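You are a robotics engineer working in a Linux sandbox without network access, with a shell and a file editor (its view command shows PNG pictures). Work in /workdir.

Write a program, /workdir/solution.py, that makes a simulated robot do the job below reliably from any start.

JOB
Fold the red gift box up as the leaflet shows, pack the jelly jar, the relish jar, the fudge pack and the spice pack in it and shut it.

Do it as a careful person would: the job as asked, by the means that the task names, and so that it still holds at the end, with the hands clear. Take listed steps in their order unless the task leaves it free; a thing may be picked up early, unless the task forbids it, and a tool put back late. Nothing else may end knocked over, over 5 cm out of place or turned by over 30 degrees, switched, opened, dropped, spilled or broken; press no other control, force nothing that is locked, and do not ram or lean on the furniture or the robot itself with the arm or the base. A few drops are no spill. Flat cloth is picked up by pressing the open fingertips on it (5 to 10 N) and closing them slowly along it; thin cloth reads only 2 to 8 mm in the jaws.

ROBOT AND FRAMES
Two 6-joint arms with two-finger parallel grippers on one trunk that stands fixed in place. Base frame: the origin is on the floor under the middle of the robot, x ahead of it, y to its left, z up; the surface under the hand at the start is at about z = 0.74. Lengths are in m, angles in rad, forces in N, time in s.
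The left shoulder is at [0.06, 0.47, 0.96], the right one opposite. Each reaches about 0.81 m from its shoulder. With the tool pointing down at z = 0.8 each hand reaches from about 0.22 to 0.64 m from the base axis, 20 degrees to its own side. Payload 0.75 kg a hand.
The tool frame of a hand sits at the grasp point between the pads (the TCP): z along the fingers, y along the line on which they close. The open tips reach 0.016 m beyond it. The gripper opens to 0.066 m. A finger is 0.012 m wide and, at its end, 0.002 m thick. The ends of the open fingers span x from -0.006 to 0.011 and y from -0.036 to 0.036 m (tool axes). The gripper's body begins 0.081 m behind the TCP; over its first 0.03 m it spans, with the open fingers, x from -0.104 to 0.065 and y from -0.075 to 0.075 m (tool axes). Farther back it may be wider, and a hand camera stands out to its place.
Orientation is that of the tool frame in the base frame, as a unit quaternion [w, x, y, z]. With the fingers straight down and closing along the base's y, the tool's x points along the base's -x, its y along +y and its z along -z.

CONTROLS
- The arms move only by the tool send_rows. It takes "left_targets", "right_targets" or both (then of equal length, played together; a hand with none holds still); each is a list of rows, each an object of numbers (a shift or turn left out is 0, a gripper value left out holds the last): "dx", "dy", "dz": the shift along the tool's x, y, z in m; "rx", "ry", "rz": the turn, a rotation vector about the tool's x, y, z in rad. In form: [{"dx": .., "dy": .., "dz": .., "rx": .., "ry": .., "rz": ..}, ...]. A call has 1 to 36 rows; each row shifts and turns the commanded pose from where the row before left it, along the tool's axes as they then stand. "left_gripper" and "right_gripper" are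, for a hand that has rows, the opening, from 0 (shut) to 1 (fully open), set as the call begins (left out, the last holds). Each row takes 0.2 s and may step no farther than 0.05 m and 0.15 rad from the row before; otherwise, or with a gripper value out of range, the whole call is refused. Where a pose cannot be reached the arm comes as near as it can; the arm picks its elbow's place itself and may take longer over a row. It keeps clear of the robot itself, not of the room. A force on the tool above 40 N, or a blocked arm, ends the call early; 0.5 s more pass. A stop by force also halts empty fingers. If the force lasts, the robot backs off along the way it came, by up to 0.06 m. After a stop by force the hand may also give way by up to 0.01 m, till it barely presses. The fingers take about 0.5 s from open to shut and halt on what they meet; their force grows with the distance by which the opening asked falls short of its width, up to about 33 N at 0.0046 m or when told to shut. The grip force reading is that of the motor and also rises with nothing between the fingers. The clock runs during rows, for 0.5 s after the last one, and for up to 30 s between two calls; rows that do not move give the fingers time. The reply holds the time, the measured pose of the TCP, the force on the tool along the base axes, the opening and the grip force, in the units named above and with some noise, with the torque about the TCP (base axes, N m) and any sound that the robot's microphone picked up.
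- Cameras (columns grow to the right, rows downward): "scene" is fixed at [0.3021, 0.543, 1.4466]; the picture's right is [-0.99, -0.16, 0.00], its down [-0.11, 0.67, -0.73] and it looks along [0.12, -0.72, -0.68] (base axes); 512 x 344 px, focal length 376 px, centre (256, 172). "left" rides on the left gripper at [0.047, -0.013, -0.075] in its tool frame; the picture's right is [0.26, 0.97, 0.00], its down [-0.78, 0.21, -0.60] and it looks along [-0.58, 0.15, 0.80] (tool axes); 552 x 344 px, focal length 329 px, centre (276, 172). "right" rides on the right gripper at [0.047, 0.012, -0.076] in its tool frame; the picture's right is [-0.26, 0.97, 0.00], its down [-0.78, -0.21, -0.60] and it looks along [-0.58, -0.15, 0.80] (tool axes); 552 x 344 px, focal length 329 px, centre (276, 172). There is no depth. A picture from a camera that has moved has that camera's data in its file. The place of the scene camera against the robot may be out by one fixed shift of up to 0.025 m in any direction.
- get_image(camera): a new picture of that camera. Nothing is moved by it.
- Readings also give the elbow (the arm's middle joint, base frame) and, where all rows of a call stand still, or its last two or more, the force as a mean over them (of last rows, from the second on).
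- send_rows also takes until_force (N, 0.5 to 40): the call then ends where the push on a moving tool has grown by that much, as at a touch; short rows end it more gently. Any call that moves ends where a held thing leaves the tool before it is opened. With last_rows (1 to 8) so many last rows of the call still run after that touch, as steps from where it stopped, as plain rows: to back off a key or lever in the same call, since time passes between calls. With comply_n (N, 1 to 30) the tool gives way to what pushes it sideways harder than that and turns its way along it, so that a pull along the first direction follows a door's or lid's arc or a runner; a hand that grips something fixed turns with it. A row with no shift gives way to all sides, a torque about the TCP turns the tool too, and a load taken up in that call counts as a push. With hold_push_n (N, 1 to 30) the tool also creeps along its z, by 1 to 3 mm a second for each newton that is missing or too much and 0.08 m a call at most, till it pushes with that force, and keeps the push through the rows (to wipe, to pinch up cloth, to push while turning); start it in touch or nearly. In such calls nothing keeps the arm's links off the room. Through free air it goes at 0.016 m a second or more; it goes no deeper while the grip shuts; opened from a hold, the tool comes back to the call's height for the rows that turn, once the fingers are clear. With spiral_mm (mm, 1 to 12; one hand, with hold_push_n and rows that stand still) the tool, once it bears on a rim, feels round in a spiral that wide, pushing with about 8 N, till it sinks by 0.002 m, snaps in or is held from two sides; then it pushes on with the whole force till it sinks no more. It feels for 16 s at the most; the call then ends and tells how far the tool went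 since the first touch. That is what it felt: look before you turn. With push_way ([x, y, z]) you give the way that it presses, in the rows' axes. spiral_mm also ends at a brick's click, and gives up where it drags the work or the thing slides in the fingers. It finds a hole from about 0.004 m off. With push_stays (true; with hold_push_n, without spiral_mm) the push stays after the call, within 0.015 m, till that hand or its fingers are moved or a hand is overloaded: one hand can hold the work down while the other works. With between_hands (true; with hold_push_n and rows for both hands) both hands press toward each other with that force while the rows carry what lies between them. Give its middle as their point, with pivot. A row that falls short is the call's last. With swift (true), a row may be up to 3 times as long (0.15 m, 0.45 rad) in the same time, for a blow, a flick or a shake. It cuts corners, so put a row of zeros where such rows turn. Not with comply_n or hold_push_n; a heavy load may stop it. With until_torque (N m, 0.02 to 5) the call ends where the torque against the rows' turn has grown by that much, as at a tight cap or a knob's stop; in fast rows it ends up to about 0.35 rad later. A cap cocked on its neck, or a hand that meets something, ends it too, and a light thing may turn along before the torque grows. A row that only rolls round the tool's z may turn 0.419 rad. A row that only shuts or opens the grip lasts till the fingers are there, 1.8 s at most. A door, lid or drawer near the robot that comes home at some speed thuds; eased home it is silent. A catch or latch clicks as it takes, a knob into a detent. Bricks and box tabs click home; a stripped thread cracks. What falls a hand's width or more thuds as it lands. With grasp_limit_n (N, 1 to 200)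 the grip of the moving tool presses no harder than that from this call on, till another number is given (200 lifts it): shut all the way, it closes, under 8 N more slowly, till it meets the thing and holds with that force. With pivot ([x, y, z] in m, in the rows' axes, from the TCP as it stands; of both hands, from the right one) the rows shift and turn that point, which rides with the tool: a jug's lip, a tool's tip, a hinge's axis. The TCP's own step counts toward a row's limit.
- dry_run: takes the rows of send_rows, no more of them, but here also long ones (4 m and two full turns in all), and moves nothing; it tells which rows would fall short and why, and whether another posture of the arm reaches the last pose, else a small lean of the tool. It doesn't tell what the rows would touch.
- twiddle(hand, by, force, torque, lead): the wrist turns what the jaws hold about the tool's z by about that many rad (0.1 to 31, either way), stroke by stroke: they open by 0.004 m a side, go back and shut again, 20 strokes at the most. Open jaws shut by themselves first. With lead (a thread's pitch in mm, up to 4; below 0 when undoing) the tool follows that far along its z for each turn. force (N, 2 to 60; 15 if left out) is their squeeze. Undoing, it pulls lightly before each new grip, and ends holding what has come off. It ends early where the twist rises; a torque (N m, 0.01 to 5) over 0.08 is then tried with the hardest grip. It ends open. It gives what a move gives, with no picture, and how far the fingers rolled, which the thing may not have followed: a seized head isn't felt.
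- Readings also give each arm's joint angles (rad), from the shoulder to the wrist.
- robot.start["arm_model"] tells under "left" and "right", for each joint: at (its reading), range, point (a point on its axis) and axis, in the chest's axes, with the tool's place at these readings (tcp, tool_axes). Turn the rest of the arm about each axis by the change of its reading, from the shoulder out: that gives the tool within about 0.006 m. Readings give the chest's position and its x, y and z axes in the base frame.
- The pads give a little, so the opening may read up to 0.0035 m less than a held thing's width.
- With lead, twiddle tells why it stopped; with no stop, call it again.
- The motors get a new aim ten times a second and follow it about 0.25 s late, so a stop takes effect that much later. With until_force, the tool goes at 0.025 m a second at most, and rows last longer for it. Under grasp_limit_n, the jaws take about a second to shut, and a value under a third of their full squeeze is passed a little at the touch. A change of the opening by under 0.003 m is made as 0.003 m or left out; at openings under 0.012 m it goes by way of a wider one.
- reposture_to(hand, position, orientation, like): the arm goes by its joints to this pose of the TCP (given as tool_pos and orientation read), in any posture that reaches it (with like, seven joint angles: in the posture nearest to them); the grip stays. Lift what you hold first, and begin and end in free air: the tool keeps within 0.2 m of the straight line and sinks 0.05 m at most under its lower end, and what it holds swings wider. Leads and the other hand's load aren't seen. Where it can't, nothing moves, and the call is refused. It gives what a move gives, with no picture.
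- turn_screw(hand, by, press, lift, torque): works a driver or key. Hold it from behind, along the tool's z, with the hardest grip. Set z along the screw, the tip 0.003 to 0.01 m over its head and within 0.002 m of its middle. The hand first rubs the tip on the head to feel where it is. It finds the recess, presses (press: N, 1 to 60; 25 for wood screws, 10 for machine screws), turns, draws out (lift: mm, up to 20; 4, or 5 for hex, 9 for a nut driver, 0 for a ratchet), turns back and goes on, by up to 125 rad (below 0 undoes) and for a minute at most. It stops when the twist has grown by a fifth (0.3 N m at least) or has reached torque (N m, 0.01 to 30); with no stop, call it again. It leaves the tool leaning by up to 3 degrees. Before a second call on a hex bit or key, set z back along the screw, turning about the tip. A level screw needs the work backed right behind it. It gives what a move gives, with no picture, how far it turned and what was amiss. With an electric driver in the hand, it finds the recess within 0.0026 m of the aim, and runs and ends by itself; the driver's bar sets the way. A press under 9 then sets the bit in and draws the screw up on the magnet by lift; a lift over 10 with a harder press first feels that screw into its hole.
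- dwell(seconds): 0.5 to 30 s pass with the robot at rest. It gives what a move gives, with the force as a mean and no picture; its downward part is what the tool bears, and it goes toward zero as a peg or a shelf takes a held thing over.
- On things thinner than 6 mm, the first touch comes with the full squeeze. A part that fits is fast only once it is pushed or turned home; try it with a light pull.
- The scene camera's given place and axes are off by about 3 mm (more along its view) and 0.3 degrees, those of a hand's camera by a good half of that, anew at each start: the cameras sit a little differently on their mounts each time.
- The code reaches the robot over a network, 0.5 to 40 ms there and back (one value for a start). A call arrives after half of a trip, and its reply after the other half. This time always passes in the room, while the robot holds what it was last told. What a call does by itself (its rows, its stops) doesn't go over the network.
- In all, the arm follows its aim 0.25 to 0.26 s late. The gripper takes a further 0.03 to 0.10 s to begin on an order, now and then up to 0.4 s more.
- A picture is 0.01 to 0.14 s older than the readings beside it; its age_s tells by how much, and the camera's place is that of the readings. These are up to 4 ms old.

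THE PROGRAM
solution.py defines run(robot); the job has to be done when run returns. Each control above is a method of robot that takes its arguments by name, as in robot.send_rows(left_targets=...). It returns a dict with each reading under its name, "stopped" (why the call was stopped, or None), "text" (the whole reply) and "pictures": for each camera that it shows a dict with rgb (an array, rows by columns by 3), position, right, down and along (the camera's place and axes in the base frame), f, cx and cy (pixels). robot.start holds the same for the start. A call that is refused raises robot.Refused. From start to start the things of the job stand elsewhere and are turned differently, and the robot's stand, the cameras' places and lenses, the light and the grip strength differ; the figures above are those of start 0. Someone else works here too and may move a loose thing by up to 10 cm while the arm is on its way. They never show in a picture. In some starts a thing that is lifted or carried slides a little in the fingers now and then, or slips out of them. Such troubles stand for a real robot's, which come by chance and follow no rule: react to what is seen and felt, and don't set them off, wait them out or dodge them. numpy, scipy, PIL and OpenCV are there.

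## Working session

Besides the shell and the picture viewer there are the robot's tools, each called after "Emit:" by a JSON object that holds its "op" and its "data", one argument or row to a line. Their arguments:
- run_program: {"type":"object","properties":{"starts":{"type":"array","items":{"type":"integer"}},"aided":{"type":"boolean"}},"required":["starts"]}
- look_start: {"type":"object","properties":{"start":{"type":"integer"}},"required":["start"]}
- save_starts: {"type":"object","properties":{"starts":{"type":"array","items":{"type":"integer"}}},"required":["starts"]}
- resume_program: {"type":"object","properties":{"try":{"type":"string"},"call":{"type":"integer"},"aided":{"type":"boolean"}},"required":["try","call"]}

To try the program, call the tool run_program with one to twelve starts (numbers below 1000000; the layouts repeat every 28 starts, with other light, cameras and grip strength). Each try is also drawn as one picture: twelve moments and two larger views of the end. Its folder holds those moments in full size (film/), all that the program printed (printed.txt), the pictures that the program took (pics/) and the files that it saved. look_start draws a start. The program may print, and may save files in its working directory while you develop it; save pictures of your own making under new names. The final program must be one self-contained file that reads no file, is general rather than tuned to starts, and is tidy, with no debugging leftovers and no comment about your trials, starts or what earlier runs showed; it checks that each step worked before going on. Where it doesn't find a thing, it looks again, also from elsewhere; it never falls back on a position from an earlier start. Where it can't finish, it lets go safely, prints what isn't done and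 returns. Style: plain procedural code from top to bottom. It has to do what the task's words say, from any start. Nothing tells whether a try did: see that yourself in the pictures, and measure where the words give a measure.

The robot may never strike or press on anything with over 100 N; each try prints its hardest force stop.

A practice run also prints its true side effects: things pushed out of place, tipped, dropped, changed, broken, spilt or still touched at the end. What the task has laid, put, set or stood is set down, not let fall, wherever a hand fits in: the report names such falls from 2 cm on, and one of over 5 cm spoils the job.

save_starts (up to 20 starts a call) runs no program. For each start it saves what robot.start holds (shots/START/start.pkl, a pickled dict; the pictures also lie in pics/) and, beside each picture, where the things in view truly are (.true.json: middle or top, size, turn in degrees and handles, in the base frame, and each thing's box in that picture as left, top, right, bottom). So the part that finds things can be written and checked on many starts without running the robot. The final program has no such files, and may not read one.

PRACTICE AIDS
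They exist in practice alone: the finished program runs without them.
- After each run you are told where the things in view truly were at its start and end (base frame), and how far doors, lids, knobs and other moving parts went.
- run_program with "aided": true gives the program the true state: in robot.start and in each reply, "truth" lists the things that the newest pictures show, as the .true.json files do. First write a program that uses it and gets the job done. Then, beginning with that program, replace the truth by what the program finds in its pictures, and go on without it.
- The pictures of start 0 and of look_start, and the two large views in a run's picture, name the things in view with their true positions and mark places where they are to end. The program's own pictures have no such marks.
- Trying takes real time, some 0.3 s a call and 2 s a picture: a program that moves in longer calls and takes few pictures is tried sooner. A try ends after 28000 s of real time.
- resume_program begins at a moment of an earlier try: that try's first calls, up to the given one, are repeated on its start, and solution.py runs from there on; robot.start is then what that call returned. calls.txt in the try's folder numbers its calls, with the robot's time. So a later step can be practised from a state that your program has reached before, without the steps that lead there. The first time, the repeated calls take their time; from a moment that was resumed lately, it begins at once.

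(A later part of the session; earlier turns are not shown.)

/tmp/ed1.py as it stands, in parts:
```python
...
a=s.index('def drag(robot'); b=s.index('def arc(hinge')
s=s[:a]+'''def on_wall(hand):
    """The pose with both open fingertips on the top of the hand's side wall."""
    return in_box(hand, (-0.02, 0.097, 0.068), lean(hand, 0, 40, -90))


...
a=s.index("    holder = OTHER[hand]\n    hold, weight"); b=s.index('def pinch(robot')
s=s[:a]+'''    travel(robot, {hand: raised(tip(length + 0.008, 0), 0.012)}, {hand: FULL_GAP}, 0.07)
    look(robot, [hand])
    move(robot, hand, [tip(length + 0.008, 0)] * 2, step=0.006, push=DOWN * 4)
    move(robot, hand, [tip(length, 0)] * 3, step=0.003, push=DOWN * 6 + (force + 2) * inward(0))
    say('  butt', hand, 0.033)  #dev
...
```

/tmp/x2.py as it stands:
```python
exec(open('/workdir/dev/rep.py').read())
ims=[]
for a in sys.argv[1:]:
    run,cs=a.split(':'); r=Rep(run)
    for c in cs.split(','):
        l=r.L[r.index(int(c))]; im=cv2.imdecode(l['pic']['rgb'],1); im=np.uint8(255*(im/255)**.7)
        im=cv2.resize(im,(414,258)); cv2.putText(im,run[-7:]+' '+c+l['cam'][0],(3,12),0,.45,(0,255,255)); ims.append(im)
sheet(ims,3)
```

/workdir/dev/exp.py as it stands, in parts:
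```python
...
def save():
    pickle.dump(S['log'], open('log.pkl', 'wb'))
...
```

```bash
cd /workdir; head -4 runs/076_start104/dev.txt | cut -c1-200;  awk '/== front/{f=1} f' runs/076_start104/dev.txt | cut -c1-170 | head -48
```

```text
bias [ 1.5 -3.   0. ] -0.57 cpu 10.4 items [ 3.5 -2.   0. ] [-0.5  0.   0. ] [ 2.5 -4.   1. ] [-2.5  1.   0. ]
table [0.34 0.5 ] [0.244 0.325] leaflet [0.66  0.215 0.74 ] scene [ 6.2 -1.7 11.  -0.4 -0.2 -0.9]
    [  2.   1.   4.  24. -36. -68.] [-1.   1.1  0.4 -0.5  0.5  0.1]
    [-16.   2.   1.  16.  12.  38.] [-0.   0.3  0.5 -0.2 -1.   0.1]
164 267s == front back=78? lfe=-12 lbe=6? rfe=7 | 420 9 741 y-1 t0
167 276s   pinch [-64.5  47.   38.8] g1.8 [-6. -7.  5.] back=77 lfe=-12 lbe=6? rfe=7 | 421 9 742 y-1 t0
   see 170 look share 0.82 err [ 0.3 -2.   0.9] lfe+11
175 302s   over [40.  56.3 25.2] g0.0 [-5.  3.  4.] back=71 lfe=-12 lbe=147 rfe=7 | 421 9 742 y-1 t0
182 328s   over [-34.5  60.1  26.7] g0.0 [ 2.  0. -1.] back=71 lfe=156 lbe=87 rfe=7 | 421 9 742 y-1 t0
   see 187 look share 0.84 err [ 0.6 -2.6  0.6] *lfe-10 *lbe+3
   see 194 find_box share 0.82 err [-0.7 -2.1  0.6] lfe-10
194 345s == lears back=71? lfe=94 lbe=87 rfe=7 | 422 9 741 y-1 t0
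197 353s   pinch [-65.5  46.1  40.1] g1.8 [-4.  5.  4.] back=71 lfe=94 lbe=87 rfe=7 | 422 9 742 y-1 t0
   see 200 look share 0.78 err [ 0.6 -2.9  0.8] lfe-10
205 379s   over [43.6 57.2 26.5] g0.0 [-4. -3.  4.] back=70 lfe=94 lbe=87 rfe=7 rbe=148 | 422 9 742 y0 t0
212 404s   over [-30.7  60.1  25.3] g0.0 [ 0. -1.  1.] back=70 lfe=94 lbe=87 rfe=146 | 422 9 742 y0 t0
   see 217 look share 0.83 err [ 0.5 -3.3 -0.2] lfe-9 *rfe+3 *rbe+2
217 413s == rears back=70? lfe=94 lbe=87 rfe=87 | 422 9 742 y0 t0
   see 220 look share 0.73 err [ 1.   0.2 -0.1] lfe-9
222 420s   butt [-43.  233.5  -0.9] g66.0 [-12. -19.  10.] back=70 lfe=94 lbe=87 rfe=87? | 422 10 742 y-1 t0
224 423s   up [-39.3 208.4  53.7] g66.0 [-12. -12.   5.] back=70? lfe=94 lbe=87 rfe=87 rt=22 ri=30 | 423 11 741 y0 t0
   see 227 look share 0.72 err [ 0.9 -0.4  0.6] lfe-9 *ri+3
232 440s   up [-30.5 104.9  43. ] g66.0 [-6. -8.  4.] back=70? lfe=94 lbe=87 ro=80 rt=7 ri=10 | 423 11 742 y0 t0
   see 235 look share 0.73 err [0.2 0.9 0.5] lfe-9 *ro+2 *ri+0
235 443s == router back=70 lfe=94 lbe=87 rfe=87 ro=28 rt=4 ri=7 | 423 11 742 y0 t0
240 448s   let go [-54.6  77.8  90.8] g40.0 [ 7. -8. -4.] back=70? lfe=94 lbe=87 rfe=87 ro=28 rt=4 ri=7 | 425 12 741 y1 t0
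   see 245 look share 0.83 err [-0.8 -1.8  0. ] *back+1 lfe-9
248 462s   pinch [89.6 67.7 73.9] g1.8 [-12.   4.   5.] back=70 lfe=93 lbe=87 rfe=87 ro=28 rt=4 ri=7 | 424 11 742 y1 t0
   see 251 look share 0.62 err [-0.9 -0.5  0.2] lfe-9
251 464s == held back=84 lid=3 lfe=93 lbe=87 rfe=87? ro=28 rt=4 ri=7 | 423 12 742 y2 t0
252 466s   under [-33.4 218.1  56.9] g66.0 [-8. -2.  6.] back=84 lid=3 lfe=93 lbe=87 rfe=87? ro=33 rt=4 ri=7 | 423 12 742 y2 t0
254 470s   over [-34.4 115.9 117. ] g66.0 [-8. -6.  3.] back=85 lid=3 lfe=93? lbe=87 ro=72 rt=10 ri=13 | 423 12 742 y2 t0
256 471s   over [-33.9  77.   97.5] g66.0 [-8. -8.  6.] back=85 lid=3 lfe=93? lbe=87 rt=17 ri=20 | 423 12 741 y2 t0
258 473s   over [-32.6  53.5  69.3] g66.0 [-6. -8.  5.] back=85 lid=3 lfe=93? lbe=87 rt=65 ri=26 | 423 12 741 y2 t0
260 474s   down 202 [-31.7  51.5  52.4] g54.0 [-7. -9.  4.] back=85 lid=3 lfe=93? lbe=87 rt=86 ri=26 | 423 12 741 y2 t0
262 475s   down 225 [-28.6  57.2  35.2] g40.0 [-6. -9.  5.] back=85 lid=2 lfe=93? lbe=87 rt=94 ri=42 | 422 12 741 y1 t0
264 476s   down 248 [-28.8  70.5  22.4] g26.2 [-7. -7.  5.] back=86 lid=2 lfe=93? lbe=87 rt=98 ri=62 | 424 14 741 y1 t0
265 478s == rolled lid=2 lfe=93? lbe=87 rt=98 ri=62 | 423 14 741 y2 t0
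267 480s   pinched [-20.6  93.7  20.2] g9.0 [ 9. 15. -8.] front=87 lid=2 lfe=93? lbe=87 rt=69 ri=111 | 426 12 741 y4 t0
   ! call 268 ['<lambda>', 'lock_side', 'move'] ['heard: click, click']
268 484s   slid [-22.2  94.5  19.5] g10.3 [ -9. -14.  16.] front=87 lid=2 lfe=93? lbe=87 rt=80 ri=100 | 425 13 742 y4 t0
270 487s == right lid=2 lfe=93? lbe=87 rt=82 ri=98 | 421 10 741 y3 t0
   see 276 look share 0.90 err [-1.6 -1.3  0.3] lfe-9
   see 279 look share 0.84 err [-1.6 -2.3  0.1] lfe-9
281 501s   butt [-43.6 233.   -1.2] g66.0 [-11.  17.   8.] lfe=93 lbe=87? rt=82 ri=98 | 421 6 741 y3 t0
283 503s   up [-38.9 205.3  53.5] g66.0 [-9.  9.  3.] lfe=93 lbe=87 lo=9 lt=26 li=15 rt=82 ri=98 | 423 4 741 y3 t0
   see 286 look share 0.87 err [-1.7 -1.7 -0.2] lfe-9 *li+5
291 520s   up [-25.8 105.   46.9] g66.0 [-4.  6.  3.] lfe=93 lo=82 lt=9 li=2 rt=83 ri=97 | 424 4 742 y2 t1
   see 294 look share 0.84 err [-1.4 -0.9  0.5] lfe-9 *lo-0 *li+5
294 523s == louter lfe=93? lo=30 lt=6 rt=84 ri=97 | 424 4 741 y2 t0
295 525s   under [-32.1 217.2  55.8] g66.0 [-5.  2.  6.] lfe=93? lo=34 lt=6 rt=84 ri=97 | 424 4 741 y2 t0
297 529s   over [-34.3 116.1 117.3] g65.8 [-6.  5.  3.] lfe=93 lo=75 lt=12 li=4 rt=84 ri=97 | 424 3 741 y2 t0
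```

```bash
cd /workdir; grep -n get_image runs/075_start104/calls.txt | awk '{split($1,a,":"); printf "%s:%s ", a[1], $2}' | tr ' ' '\n' | awk -F: '$2>240' | tr '\n' ' '; echo; ls runs/075_start104/pics | grep png | tail -42 | tr '\n' ' '
```

```text
158:266.2 159:266.2 160:266.2 165:276.0 166:276.0 180:335.0 181:335.0 186:343.8 187:343.8 188:343.8 193:353.1 194:353.2 208:412.1 209:412.1 211:416.3 212:416.3 217:423.9 218:423.9 224:441.5 225:441.5 231:453.3 232:453.4 233:453.4 238:462.2 239:462.2 
106_right.png 107_scene.png 112_scene.png 113_left.png 121_scene.png 122_left.png 142_left.png 143_right.png 144_scene.png 147_scene.png 152_left.png 153_right.png 154_scene.png 158_scene.png 159_right.png 166_scene.png 167_right.png 186_left.png 187_right.png 188_scene.png 193_scene.png 194_left.png 210_scene.png 211_left.png 216_left.png 217_right.png 218_scene.png 223_scene.png 224_right.png 240_scene.png 241_right.png 243_scene.png 244_right.png 249_scene.png 250_right.png 256_scene.png 257_right.png 263_scene.png 264_left.png 265_right.png 270_scene.png 271_right.png 
```

```bash
cd /workdir; cat > /tmp/x3.py <<'E'
import sys,cv2,numpy as np
from PIL import Image
d=sys.argv[1]; ims=[]
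for n in sys.argv[2:]:
    im=np.array(Image.open(f'runs/{d}/pics/{n}.png').convert('RGB')); im=np.uint8(255*(im/255)**.7)
    im=cv2.resize(im,(480,300)); cv2.putText(im,n,(3,12),0,.45,(0,255,255)); ims.append(im)
ims+=[ims[0]*0]*(-len(ims)%3)
Image.fromarray(np.vstack([np.hstack(ims[i:i+3]) for i in range(0,len(ims),3)])).save('v/a.png')
E
python3 /tmp/x3.py 075_start104 193_scene 210_scene 211_left 216_left 256_scene 257_right 263_scene 270_scene 271_right
```

```text
(no output)
```

View /workdir/v/a.png

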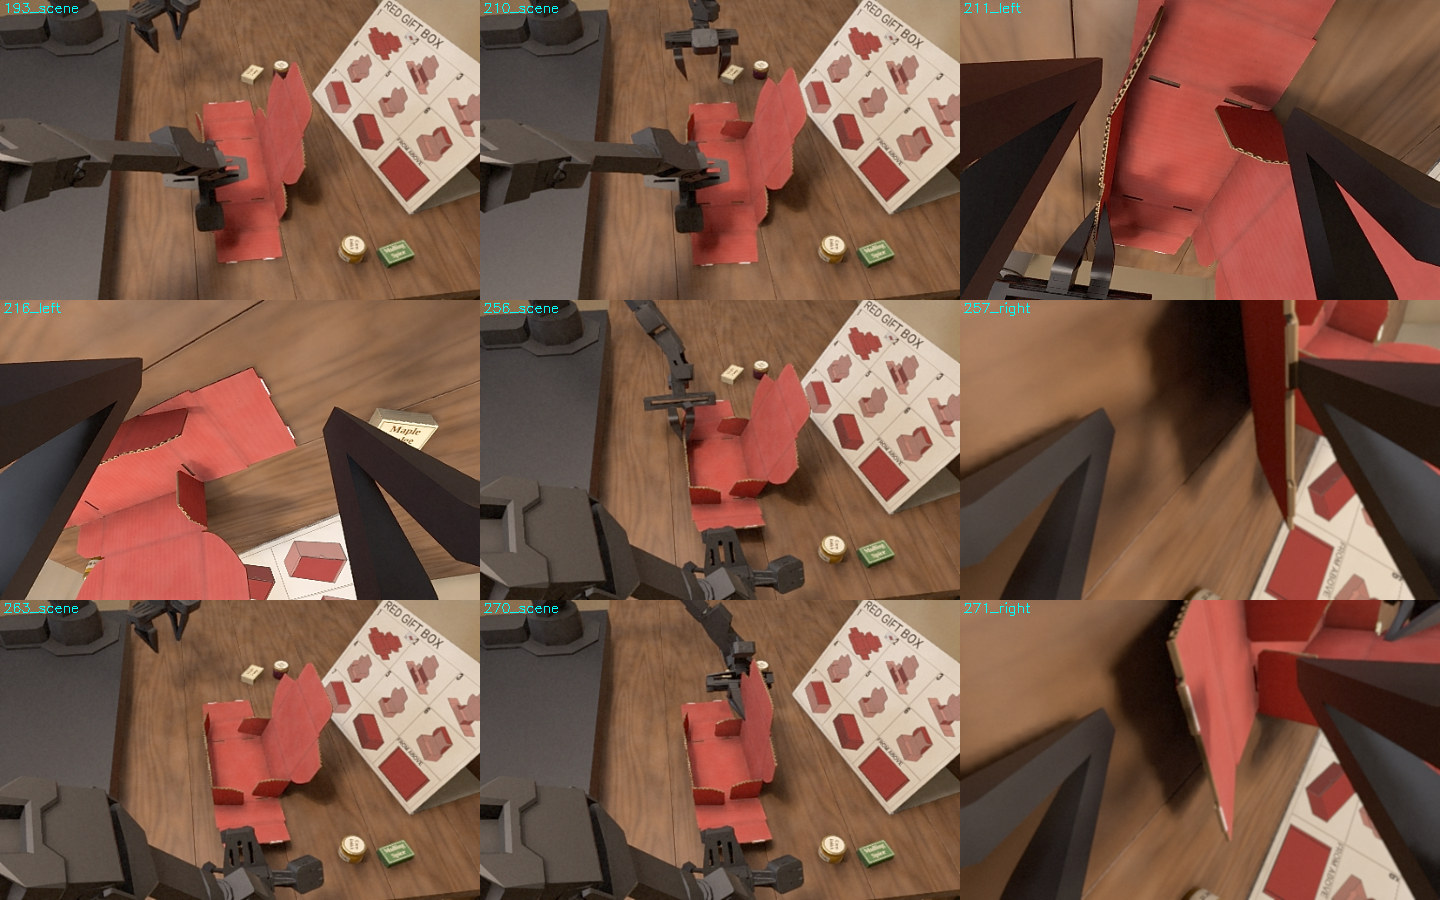

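```bash
cd /workdir; python3 /tmp/x2.py 076_start104:169,186,187,234,235,244,245,250,251; sed -n 195,250p runs/075_start104/calls.txt | awk '{printf "%s:%s:%s ", $1,$2,substr($4,1,1)}'
```

```text
195:360.8:s 196:361.9:s 197:365.9:s 198:378.4:d 199:380.5:s 200:381.6:s 201:385.8:s 202:386.9:s 203:391.0:s 204:403.5:d 205:405.2:s 206:406.1:s 207:412.1:s 208:412.1:g 209:412.1:g 210:416.2:s 211:416.3:g 212:416.3:g 213:417.7:s 214:419.4:s 215:422.1:s 216:423.9:s 217:423.9:g 218:423.9:g 219:426.6:s 220:428.7:s 221:432.0:s 222:438.5:d 223:441.5:s 224:441.5:g 225:441.5:g 226:444.7:s 227:445.7:s 228:447.2:s 229:448.1:s 230:453.3:s 231:453.3:g 232:453.4:g 233:453.4:g 234:457.2:s 235:459.1:s 236:460.4:s 237:462.2:s 238:462.2:g 239:462.2:g 240:464.2:s 241:468.2:s 242:469.9:s 243:471.7:s 244:472.7:s 245:473.6:s 246:474.5:s 247:476.4:s 248:477.6:s 249:479.1:s 250:482.3:s 
```

View /workdir/v/a.png

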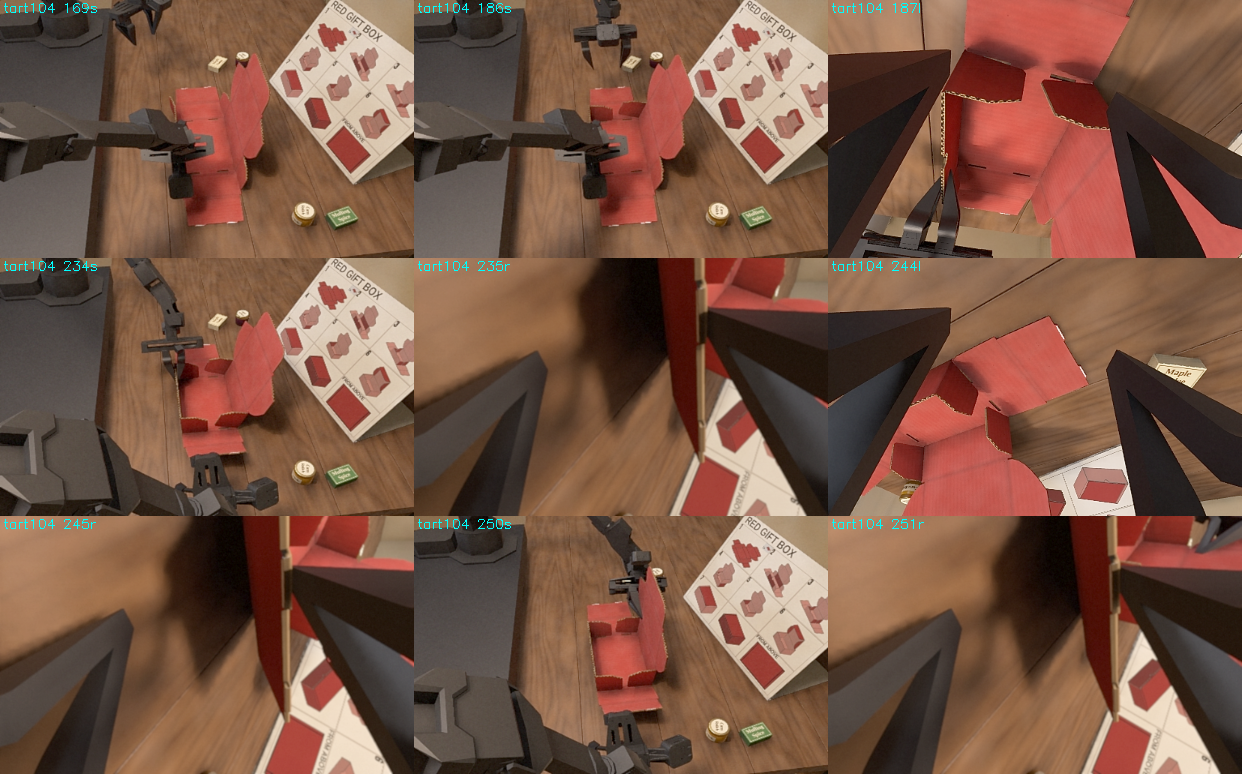

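```bash
cd /workdir && cp old/final_075.py solution.py && diff -rq src old/src16; cat src/d_fold.py
```

```text
# ---------------------------------------------------------------- basic moves

FLAT_PLACE, WORK_PLACE = np.array([0.28, 0.0, TABLE]), np.array([0.42, 0.0, TABLE])
SETTING = 12


def travel(robot, poses, gaps=None, height=0.10):
    """Takes one hand or both up, across and down to their poses, touching nothing."""
    def clear(pose):
        return raised(pose, max(0, TABLE + height - pose[0][2]))
    low = {hand: through(hand, [clear(arm[hand]['goal'])], 0.025) for hand in poses if arm[hand]['goal'][0][2] < TABLE + height - 0.005}
    if low:
        drive(robot, low)
    if not drive(robot, {hand: swing(hand, clear(pose)) + line(clear(pose), pose, 0.025) + [pose] for hand, pose in poses.items()}, gaps):
        raise Stuck('a hand met something on its way')
    for hand in poses:
        anchor(hand)


def go_home(robot, hand, height=0.14):
    travel(robot, {hand: rest_pose(hand)}, {hand: FULL_GAP}, height)


def let_go(robot, hand, distance, opening=0.04):
    """Eases off, opens the fingers and draws back along them."""
    pose = arm[hand]['goal']
    move(robot, hand, [pose] * 2)
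    move(robot, hand, [pose, pose, drawn_back(pose, distance)], opening, grasp_limit_n=200)
    anchor(hand)


def press(robot, poses, gaps=None, height=0.10, force=16):
    """Sets the fingertips of one hand or both on the card and presses down. The shoulder's friction shows in the reading."""
    travel(robot, {hand: raised(pose, 0.01) for hand, pose in poses.items()}, gaps, height)
    paths = {hand: line(raised(pose, 0.01), pose, 0.005) + [pose] * 3 for hand, pose in poses.items()}
    drive(robot, paths, None, {hand: [DOWN * force * share for share in (0, 0, 0.4, 0.8, 1)] for hand in poses})
    for _ in range(3):
        lacks = {hand: force + 6 * arm[hand]['way'][1] - arm[hand]['reading']['wrist_force'][2] for hand in poses}
        paths = {hand: [arm[hand]['goal']] * 3 for hand in poses if abs(lacks[hand]) > 6}
        if not paths:
            break
        drive(robot, paths, None, {hand: arm[hand]['push'] + DOWN * 0.7 * lacks[hand] for hand in paths})


def bearing(hand, point):
    """Direction in degrees and distance of a point, or of many, from the hand's shoulder."""
    away = (point - forward(hand, arm[hand]['q'])[2][0])[..., :2]
    return np.degrees(np.arctan2(away[..., 1], away[..., 0])), np.linalg.norm(away, axis=-1)


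def fingertips_on(hand, point):
    """The pose with the shut fingertips at a point, leaning away from the shoulder the more the farther off it is."""
    heading, distance = bearing(hand, point)
    return at_tip(point, yawed(heading) @ lean(hand, np.interp(distance, [0.42, 0.7], [5, 33]), 0))


def box_way(hand, vector):
    return box['axes'] @ (np.array(vector) * [1, SIDE[hand], 1])


def box_yaw():
    return np.degrees(turn_between(np.eye(3), box['axes'])[2])


def on_blank(hand):
    """The pose that presses on the flat back wall or, where that is too far off, on the side flap."""
    point = box['origin'] + box_way(hand, [0.11, 0.095, CARD])
    return fingertips_on(hand, point if bearing(hand, point)[1] < 0.65 else box['origin'] + box_way(hand, [0.04, 0.19, CARD]))


def on_side_flap(hand):
    """The pose with both open fingertips on the hand's flat side flap."""
    return in_box(hand, (0.0, 0.185, CARD), lean(hand, 0, 22, 90))


def on_wall(hand):
    """The pose with both open fingertips on the top of the hand's side wall."""
    return in_box(hand, (-0.02, 0.097, 0.068), lean(hand, 0, 40, -90))


def drag(robot, place, flat):
    """Slides the box square to a place under the pressed fingertips of both hands."""
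    start, yaw = box['origin'], box_yaw()
    count = int(np.ceil(max(np.linalg.norm(place - start) / 0.012, abs(yaw) / 3, 3)))
    paths, pushes = {}, {}
    for hand in HANDS:
        p, R = arm[hand]['goal']
        tip, paths[hand] = p + R @ TIP, []
        for share in np.arange(1, count + 1) / count:
            point = start + (place - start) * share + yawed(-share * yaw) @ (tip - start)
            paths[hand].append(fingertips_on(hand, point) if flat else at_tip(point, yawed(-share * yaw) @ R))
        pushes[hand] = arm[hand]['push'] + 4 * (point - tip) / max(np.linalg.norm(point - tip), 0.02)
    if drive(robot, paths, None, pushes):
        box.update(origin=place, axes=np.eye(3))
    drive(robot, {hand: through(hand, [arm[hand]['goal']] * 2 + [raised(arm[hand]['goal'], 0.02)], 0.01) for hand in HANDS})


def square_up(robot, place, hold, leeway=1):
    """Brings the box to a place where both hands can work on it; `hold` gives the pose in which a hand presses on it."""
    for attempt in range(7):
        off = max(np.linalg.norm(box['origin'] - place) / 0.012, abs(box_yaw()) / 4)
        if off < max(leeway, 1 + attempt / 6):
            return
        aimed_at, flat = box['origin'], hold is on_blank
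        press(robot, {hand: hold(hand) for hand in HANDS}, dict.fromkeys(HANDS, 0 if flat else 0.055), 0.12, 10)
        if measure([take_view(robot, 'scene')], ()) > 0.3 and np.linalg.norm(box['origin'] - aimed_at) < 0.012:
            drag(robot, place, flat)
        find_box(robot)
        say('  dragged')  #dev
    raise Stuck('the box does not slide to its place')


def arc(hinge, way, radius, angle):
    """A point of a flap that lay flat from its hinge in a direction (u, w), now folded up by an angle."""
    return np.array([*(np.array(hinge) + np.array(way) * radius * cos(angle)), CARD / 2 + radius * sin(angle)])


def prise(robot, hand, hinge, way, length, R, angle, force):
    """Lifts a flat flap by pressing a fingertip against its edge, while the other hand holds the box."""
    def tip(radius, a):
        return in_box(hand, arc(hinge, way, radius, a) - [0, 0, CARD / 2], R, FULL_GAP / 2)

    def inward(a):
        return box_way(hand, arc(hinge, way, 0, a) - arc(hinge, way, 1, a))
    travel(robot, {hand: raised(tip(length + 0.008, 0), 0.012)}, {hand: FULL_GAP}, 0.07)
    look(robot, [hand])
    move(robot, hand, [tip(length + 0.008, 0)] * 2, step=0.006, push=DOWN * 4)
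    move(robot, hand, [tip(length, 0)] * 3, step=0.003, push=DOWN * 6 + (force + 2) * inward(0))
    say('  butt', hand, 0.033)  #dev
    angles = np.linspace(4, angle, int(angle / 6) + 1)
    drive(robot, {hand: [tip(length - np.interp(a, [50, 85], [0, 0.008]), a) for a in angles]}, None,
          {hand: [force * np.interp(a, [30, 70], [1, 0]) * inward(a) for a in angles]})
    snap(robot, hand); say('  up', hand, 0.033)  #dev
    move(robot, hand, [tip(length + 0.004, angle * 0.65), tip(length + 0.022, angle * 0.45)], step=0.012)
    anchor(hand)


def pinch(robot, hand, pose):
    """Moves in and shuts the fingers on a panel. True if it is between them."""
    move(robot, hand, [pose], step=0.015)
    move(robot, hand, [pose] * 3, 0, grasp_limit_n=200)
    say('  pinch', hand)  #dev
    return 0.0008 < gap(hand) < 0.006


def take_hold(robot, hand, grip, distance, opening, height):
    """Pinches a standing panel at the pose that a function gives, coming from a distance along the fingers."""
    for _ in range(3):
        travel(robot, {hand: drawn_back(grip(), distance)}, {hand: opening}, height)
        if pinch(robot, hand, grip()):
            return
        let_go(robot, hand, distance, opening)
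        look(robot, [hand], 'front', 'back')
    raise Stuck(f'the {hand} hand gets no hold of the box')


# ---------------------------------------------------------------- the front and back walls

WAY = {'back': 1, 'front': -1}
# For each wall, rows of: its angle, its ear's angle and how far the box has slid ahead. The ear's angle keeps the wrist in its range.
BENDS = {'back': [(0, 48, 0), (30, 43, 0), (60, 28, 0.015), (90, 6, 0.07), (120, -16, 0.135), (146, -31, 0.14)],
         'front': [(0, 80, 0), (30, 76, 0), (60, 50, 0), (90, 12, 0), (120, -14, 0), (156, -34, 0)]}


def ear_grip(hand, end, wall, ear, ahead=0.0, inset=0.022):
    """The pose that holds the hand's ear of the front or back wall, with the creases at these angles and the box so far ahead."""
    side, way, name = SIDE[hand], WAY[end], f'{hand} {end} ear'
    R, shift = placements(box['origin'] + [ahead, 0, 0], box['axes'], {end: wall, name: ear})[name][:2]
    return at_tip(R @ [way * 0.105, side * (0.095 + inset), CARD / 2] + shift, R @ axes_from([-way * sin(36), -side * cos(36), 0], [0, 0, way * side]))


def take_ear(robot, hand, end):
    """Lifts an ear of a flat wall and pinches it."""
    def along_ear(inset):
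        p, R = ear_grip(hand, end, 0, box['angles'][name], inset=inset)
        return at_tip(p + R @ TIP, ear_grip(hand, end, 0, held_at)[1])
    other, name, held_at = OTHER[hand], f'{hand} {end} ear', BENDS[end][0][1]
    press(robot, {other: in_box(other, (WAY[end] * 0.085, 0.085, CARD), lean(other, 10, 20))}, {other: 0}, 0.12, 21)
    for _ in range(6):
        if box['angles'][name] < 35:
            prise(robot, hand, (WAY[end] * 0.09, 0.095), (0, 1), 0.0595, lean(hand, 0, 14), 100 if end == 'back' else 124, 10)
            box['angles'][name] = 48 if end == 'back' else 62
        before = along_ear(0.075)
        drive(robot, {hand: swing(hand, raised(before, 0.03)) + line(raised(before, 0.03), before, 0.015)}, {hand: 0.04})
        anchor(hand)
        if look(robot, [hand], name)[name] >= 35:
            move(robot, hand, [along_ear(0.075), along_ear(0.04)], step=0.012)
            move(robot, hand, [ear_grip(hand, end, 0, held_at, inset=inset) for inset in (0.03, 0.022)], 0.016, step=0.005)
            if pinch(robot, hand, arm[hand]['goal']):
                return
            let_go(robot, hand, 0.06)
    raise Stuck(f'the {end} wall cannot be lifted')


def fold_wall(robot, hand, end):
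    """Bends the front or back wall past upright by its ear, so that it springs back to about upright.
    The other hand goes along on its side flap, or the whole box might swing round instead."""
    def carried(wall):
        return raised(ear_grip(hand, end, wall, np.interp(wall, walls, ears), np.interp(wall, walls, aheads)), 0.002)
    other, (walls, ears, aheads) = OTHER[hand], np.array(BENDS[end]).T
    take_ear(robot, hand, end)
    press(robot, {other: in_box(other, (0, 0.205, CARD), lean(other, 0, 30, -90))}, {other: 0.04}, 0.08, 6)
    moving(lambda s: dict(box['angles'], **{end: walls[-1] * s}))  #dev
    bends = np.linspace(0, walls[-1], 49)[1:]
    along = [shifted(arm[other]['goal'], [ahead, 0, 0]) for ahead in np.interp(bends, walls, aheads)]
    drive(robot, {hand: [carried(wall) for wall in bends], other: along}, None, {other: arm[other]['push']}, easing=True)
    box['origin'], aheads = box['origin'] + [aheads[-1], 0, 0], 0 * aheads
    wait(robot, SETTING)
    snap(robot, 'scene'); say('  held', hand)  #dev
    moving(lambda s: dict(box['angles'], **{end: walls[-1] + (90 - walls[-1]) * s}))  #dev
    move(robot, hand, [carried(wall) for wall in np.linspace(walls[-1], 90, 10)[1:]])
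    box['angles'].update({end: 0.65 * walls[-1] - 14, f'{hand} {end} ear': 7})
    let_go(robot, hand, 0.06)
    if find_box(robot, end)[end] < 60:
        raise Stuck(f'the {end} wall does not stay up')


# ---------------------------------------------------------------- the ears

def front_grip(hand, angle=89):
    R, shift = box_panels(front=angle)['front'][:2]
    return at_tip(R @ [-0.102, SIDE[hand] * 0.047, CARD / 2] + shift, R @ axes_from([cos(30), -SIDE[hand] * sin(30), 0], [0, 0, -SIDE[hand]]))


def hold_front(robot, hand):
    """Pinches the front wall from above and presses it down, which holds the box for the other hand."""
    take_hold(robot, hand, lambda: front_grip(hand), 0.05, 0.04, 0.13)
    move(robot, hand, [arm[hand]['goal']] * 3, push=DOWN * 13)


def sweep(robot, hand, poses, approach, height, push=(0, 0, 0)):
    """Pushes a flap round with the shut fingers, holds it until the crease has set and draws back."""
    travel(robot, {hand: approach}, {hand: 0}, height)
    move(robot, hand, poses[:1], step=0.02)
    move(robot, hand, poses, push=push)
    wait(robot, SETTING)
    snap(robot, 'scene'); say('  over', hand)  #dev
    back = poses[::-2][:4]
    move(robot, hand, back + [drawn_back(back[-1], 0.06)])


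def fold_ear(robot, hand, end):
    way, poses = WAY[end], []
    hinge = way * (0.064 + 0.026 * cos(box['angles'][end]))
    for a in np.linspace(-25, 143, 17):
        point = (hinge - way * 0.047 * sin(a), 0.095 + 0.047 * cos(a), 0.027)
        if end == 'back':
            poses.append(in_box(hand, point, lean(hand, np.interp(a, [40, 110], [5, 14]), 51, np.interp(a, [30, 120], [190, 165]))))
        else:
            poses.append(in_box(hand, point, lean(hand, 0, 22, -80)))
    box['angles'][f'{hand} {end} ear'] = 90
    sweep(robot, hand, poses, drawn_back(poses[0], 0.05), 0.13)


def fold_ears(robot, hand):
    """Folds in both ears on the hand's side, while the other hand holds the box."""
    hold_front(robot, OTHER[hand])
    look(robot, [hand])
    ends = ['back', 'front']
    for _ in range(3):
        for end in ends:
            fold_ear(robot, hand, end)
        travel(robot, {hand: in_box(hand, (-0.01, 0.17, 0.13), lean(hand, 0, 10, 90))}, {hand: FULL_GAP}, 0.13)
        angles = look(robot, [hand], hand + ' back ear', hand + ' front ear')
        ends = [end for end in ('back', 'front') if angles[f'{hand} {end} ear'] < 55]
        if not ends:
            return
    raise Stuck(f'the {hand} ears do not stay in')


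# ---------------------------------------------------------------- the side walls

def back_grip(hand, angle):
    R, shift = box_panels(back=angle)['back'][:2]
    return at_tip(R @ [0.141, SIDE[hand] * 0.068, CARD / 2] + shift, R @ axes_from([-sin(18), -SIDE[hand] * cos(18), 0], [0, 0, -SIDE[hand]]))


def lean_back_wall(robot, hand, angle):
    move(robot, hand, [arm[hand]['goal']] * 2 + [back_grip(hand, a) for a in np.linspace(box['angles']['back'], angle, 4)], push=DOWN * 9)
    box['angles']['back'] = angle


def hold_back(robot, hand):
    """Pinches the lid's lower corner from the side and presses it down. The lid leans out a little, for the side flap to pass its wing."""
    take_hold(robot, hand, lambda: back_grip(hand, box['angles']['back']), 0.10, 0.05, 0.13)
    lean_back_wall(robot, hand, 87)


def astride(hand, w, z, tilt, opening=FULL_GAP):
    """The pose with the fingers closing across the side wall and the outer fingertip at (w, z)."""
    ahead = np.interp(tilt, [30, 50], [14, 4])
    return in_box(hand, (-0.026, w, z), turn([0, np.radians(-ahead), 0]) @ lean(hand, 0, tilt), opening / 2)


def lift_side(robot, hand):
    """Lifts the side flap's edge far enough for a finger to get under it."""
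    for u in (-0.04, -0.03, -0.045, -0.035, -0.04):
        prise(robot, hand, (u, 0.1667), (0, 1), 0.0668, lean(hand, 0, 14), 60, 9)
        box['angles'].update({hand + ' top': 3, hand + ' inner': 7})
        look(robot, [hand], hand + ' inner')
        if face(hand + ' inner', box_panels())[:, 2].max() > TABLE + 0.011:
            return
    raise Stuck(f'the {hand} side flap cannot be lifted')


def push_outer(robot, hand):
    """Slides the lower finger under the lifted flap and pushes the outer wall upright, from where it springs half back."""
    def under(radius, angle, tilt):
        return astride(hand, 0.0998 + radius * cos(angle), radius * sin(angle), tilt)
    travel(robot, {hand: astride(hand, 0.262, 0.006, 55)}, {hand: FULL_GAP}, 0.06)
    move(robot, hand, [astride(hand, 0.21, 0.005, 55), under(0.085, 4, 55)], step=0.012)
    move(robot, hand, [under(*point) for point in ((0.07, 11, 55), (0.056, 26, 55), (0.052, 45, 48), (0.05, 68, 38), (0.048, 87, 30))],
         step=0.01, push=box_way(hand, [0, -2, 0]))
    wait(robot, SETTING / 2)
    snap(robot, 'scene'); say('  up', hand, 0.033)  #dev
    move(robot, hand, [under(0.05, 68, 38), under(0.055, 38, 52), astride(hand, 0.20, 0.022, 55), astride(hand, 0.245, 0.022, 55)], step=0.015)
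    anchor(hand)
    box['angles'].update({hand + ' outer': 30, hand + ' top': 0, hand + ' inner': 5})


def raise_side(robot, hand):
    for _ in range(3):
        lift_side(robot, hand)
        push_outer(robot, hand)
        if look(robot, [hand], hand + ' outer', hand + ' inner')[hand + ' outer'] > 15:
            return
    raise Stuck(f'the {hand} side wall cannot be raised')


def roll_side(robot, hand):
    """Folds the inner wall over with the upper finger while the lower one takes the outer wall. The finger strokes
    toward the free edge as it folds, which draws the narrow top of the wall over too."""
    def over(outer, inner, radius, tilt, opening):
        top = outer + 0.3 * (inner - outer)
        w = 0.0983 + 0.0649 * cos(outer) + 0.0068 * cos(top) + radius * cos(inner) + CARD / 2 * sin(inner)
        z = CARD / 2 + 0.0649 * sin(outer) + 0.0068 * sin(top) + radius * sin(inner) - CARD / 2 * cos(inner)
        return astride(hand, w + opening * cos(tilt), z - opening * sin(tilt), tilt, opening)
    nudging = box_way(hand, [0, -1, 0])
    move(robot, hand, [over(26, 32, 0.088, 50, FULL_GAP), over(20, 26, 0.082, 46, FULL_GAP), over(21, 30, 0.06, 46, FULL_GAP)], FULL_GAP, 0.015)
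    say('  under', hand, -0.033)  #dev
    for stage in ([(26, 38, 0.056, 46), (42, 58, 0.056, 45), (60, 80, 0.055, 42), (72, 98, 0.049, 38)],
                  [(80, 118, 0.042, 35), (85, 138, 0.039, 35)], [(87, 160, 0.042, 32), (88, 182, 0.046, 30)]):
        move(robot, hand, [over(*point, FULL_GAP) for point in stage], step=0.008, push=nudging)
        snap(robot, 'scene'); say('  over', hand, -0.033)  #dev
    for inner, radius, tilt, opening in ((202, 0.049, 20, 0.054), (225, 0.052, 8, 0.042), (248, 0.053, 0, 0.026)):
        free = move(robot, hand, [over(88, inner, radius, tilt, opening)], opening, step=0.008, push=nudging)
        snap(robot, 'scene'); say('  down %d' % inner, hand, -opening / 2)  #dev
        if not free or arm[hand]['reading']['wrist_force'][2] > 22:
            raise Stuck(f'the {hand} inner wall is caught on its way down')


def lock_side(robot, hand):
    """Pinches the folded side wall and rocks the hand, which works the inner wall down stroke by stroke until its tabs
    click home. The hand keeps its hold of the wall."""
    def rocked(angle, z=0.024):
        return in_box(hand, (-0.017, 0.0953, z), turn([SIDE[hand] * np.radians(angle), 0, 0]) @ turn([0, np.radians(-19), 0]) @ lean(hand, 0, 0))
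    sounds.clear()
    move(robot, hand, [rocked(2, 0.02)] * 3, 0.026)
    for stroke in range(12):
        move(robot, hand, [rocked(-7)] * 4, 0, push=arm[hand]['push'], grasp_limit_n=200)
        say('  pinched', hand)  #dev
        if gap(hand) > 0.012:
            move(robot, hand, [rocked(3)] * 3, 0.022)
            continue
        move(robot, hand, [rocked(angle) for angle in [-7, -7, -4, -1, 2, 4, 6, 7, 8] + [9 + stroke % 4 * 0.7] * 4], push=DOWN * 15)
        say('  slid', hand)  #dev
        if 'click' in sounds:
            break
        if stroke % 3 < 2:
            move(robot, hand, [rocked(angle) for angle in (7, 7, 6, 2, -2, -5)], 0, push=DOWN * 7, grasp_limit_n=8)
        else:
            move(robot, hand, [rocked(angle) for angle in (5, -6, -6)], 0.0125)
    if 'click' not in sounds:
        raise Stuck(f'the tabs of the {hand} wall do not click home')
    move(robot, hand, [rocked(5), rocked(0), rocked(0, 0.02)], 0.0125)
    move(robot, hand, [rocked(0, 0.02)] * 5, 0, push=[DOWN * force for force in (0, 0, 0, 6, 12)], grasp_limit_n=200)
    box['angles'].update({hand + ' outer': 90, hand + ' top': 80, hand + ' inner': 100}, back=91)


def seat_side(robot, hand):
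    """Presses on the top of a locked side wall, which sinks its tabs to their full depth."""
    press(robot, {hand: in_box(hand, (-0.03, 0.094, 0.068), lean(hand, 0, 0, -90))}, {hand: 0.04}, 0.10, 14)
    say('  seated', hand); out('      top', TRUTH.get(hand + ' top', {}).get('now'))  #dev
    move(robot, hand, [arm[hand]['goal']] * 2 + [raised(arm[hand]['goal'], 0.02)], step=0.01)
    go_home(robot, hand)


def fold_tray(robot):
    """Steps 2 to 5 of the leaflet."""
    find_box(robot)
    square_up(robot, FLAT_PLACE, on_blank)
    mark('flat')  #dev
    fold_wall(robot, 'left', 'back')
    mark('back')  #dev
    square_up(robot, WORK_PLACE, on_side_flap, 1.7)
    mark('work')  #dev
    fold_wall(robot, 'right', 'front')
    square_up(robot, WORK_PLACE, on_side_flap)
    mark('front')  #dev
    fold_ears(robot, 'left')
    let_go(robot, 'right', 0.06)
    find_box(robot)
    mark('lears')  #dev
    fold_ears(robot, 'right')
    mark('rears')  #dev
    raise_side(robot, 'right')
    mark('router')  #dev
    move(robot, 'left', [front_grip('left', 95)] * 12, push=DOWN * 9)
    box['angles']['front'] = 88
    let_go(robot, 'left', 0.06)
    snap(robot, 'scene', 'left'); say('  let go', 'left')  #dev
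    go_home(robot, 'left')
    look(robot, HANDS, 'back')
    hold_back(robot, 'left')
    look(robot, ['right'])
    mark('held')  #dev
    roll_side(robot, 'right')
    lean_back_wall(robot, 'left', 93)
    mark('rolled')  #dev
    lock_side(robot, 'right')
    mark('right')  #dev
    let_go(robot, 'left', 0.11)
    go_home(robot, 'left')
    look(robot, ['left'])
    raise_side(robot, 'left')
    mark('louter')  #dev
    roll_side(robot, 'left')
    lock_side(robot, 'left')
    for hand in HANDS:
        let_go(robot, hand, 0.085)
    box['angles']['front'] = 89
    angles = find_box(robot, 'left outer', 'right outer')
    if min(angles['left outer'], angles['right outer']) < 80:
        raise Stuck('a side wall has come open again')
    for hand in HANDS:
        seat_side(robot, hand)
```

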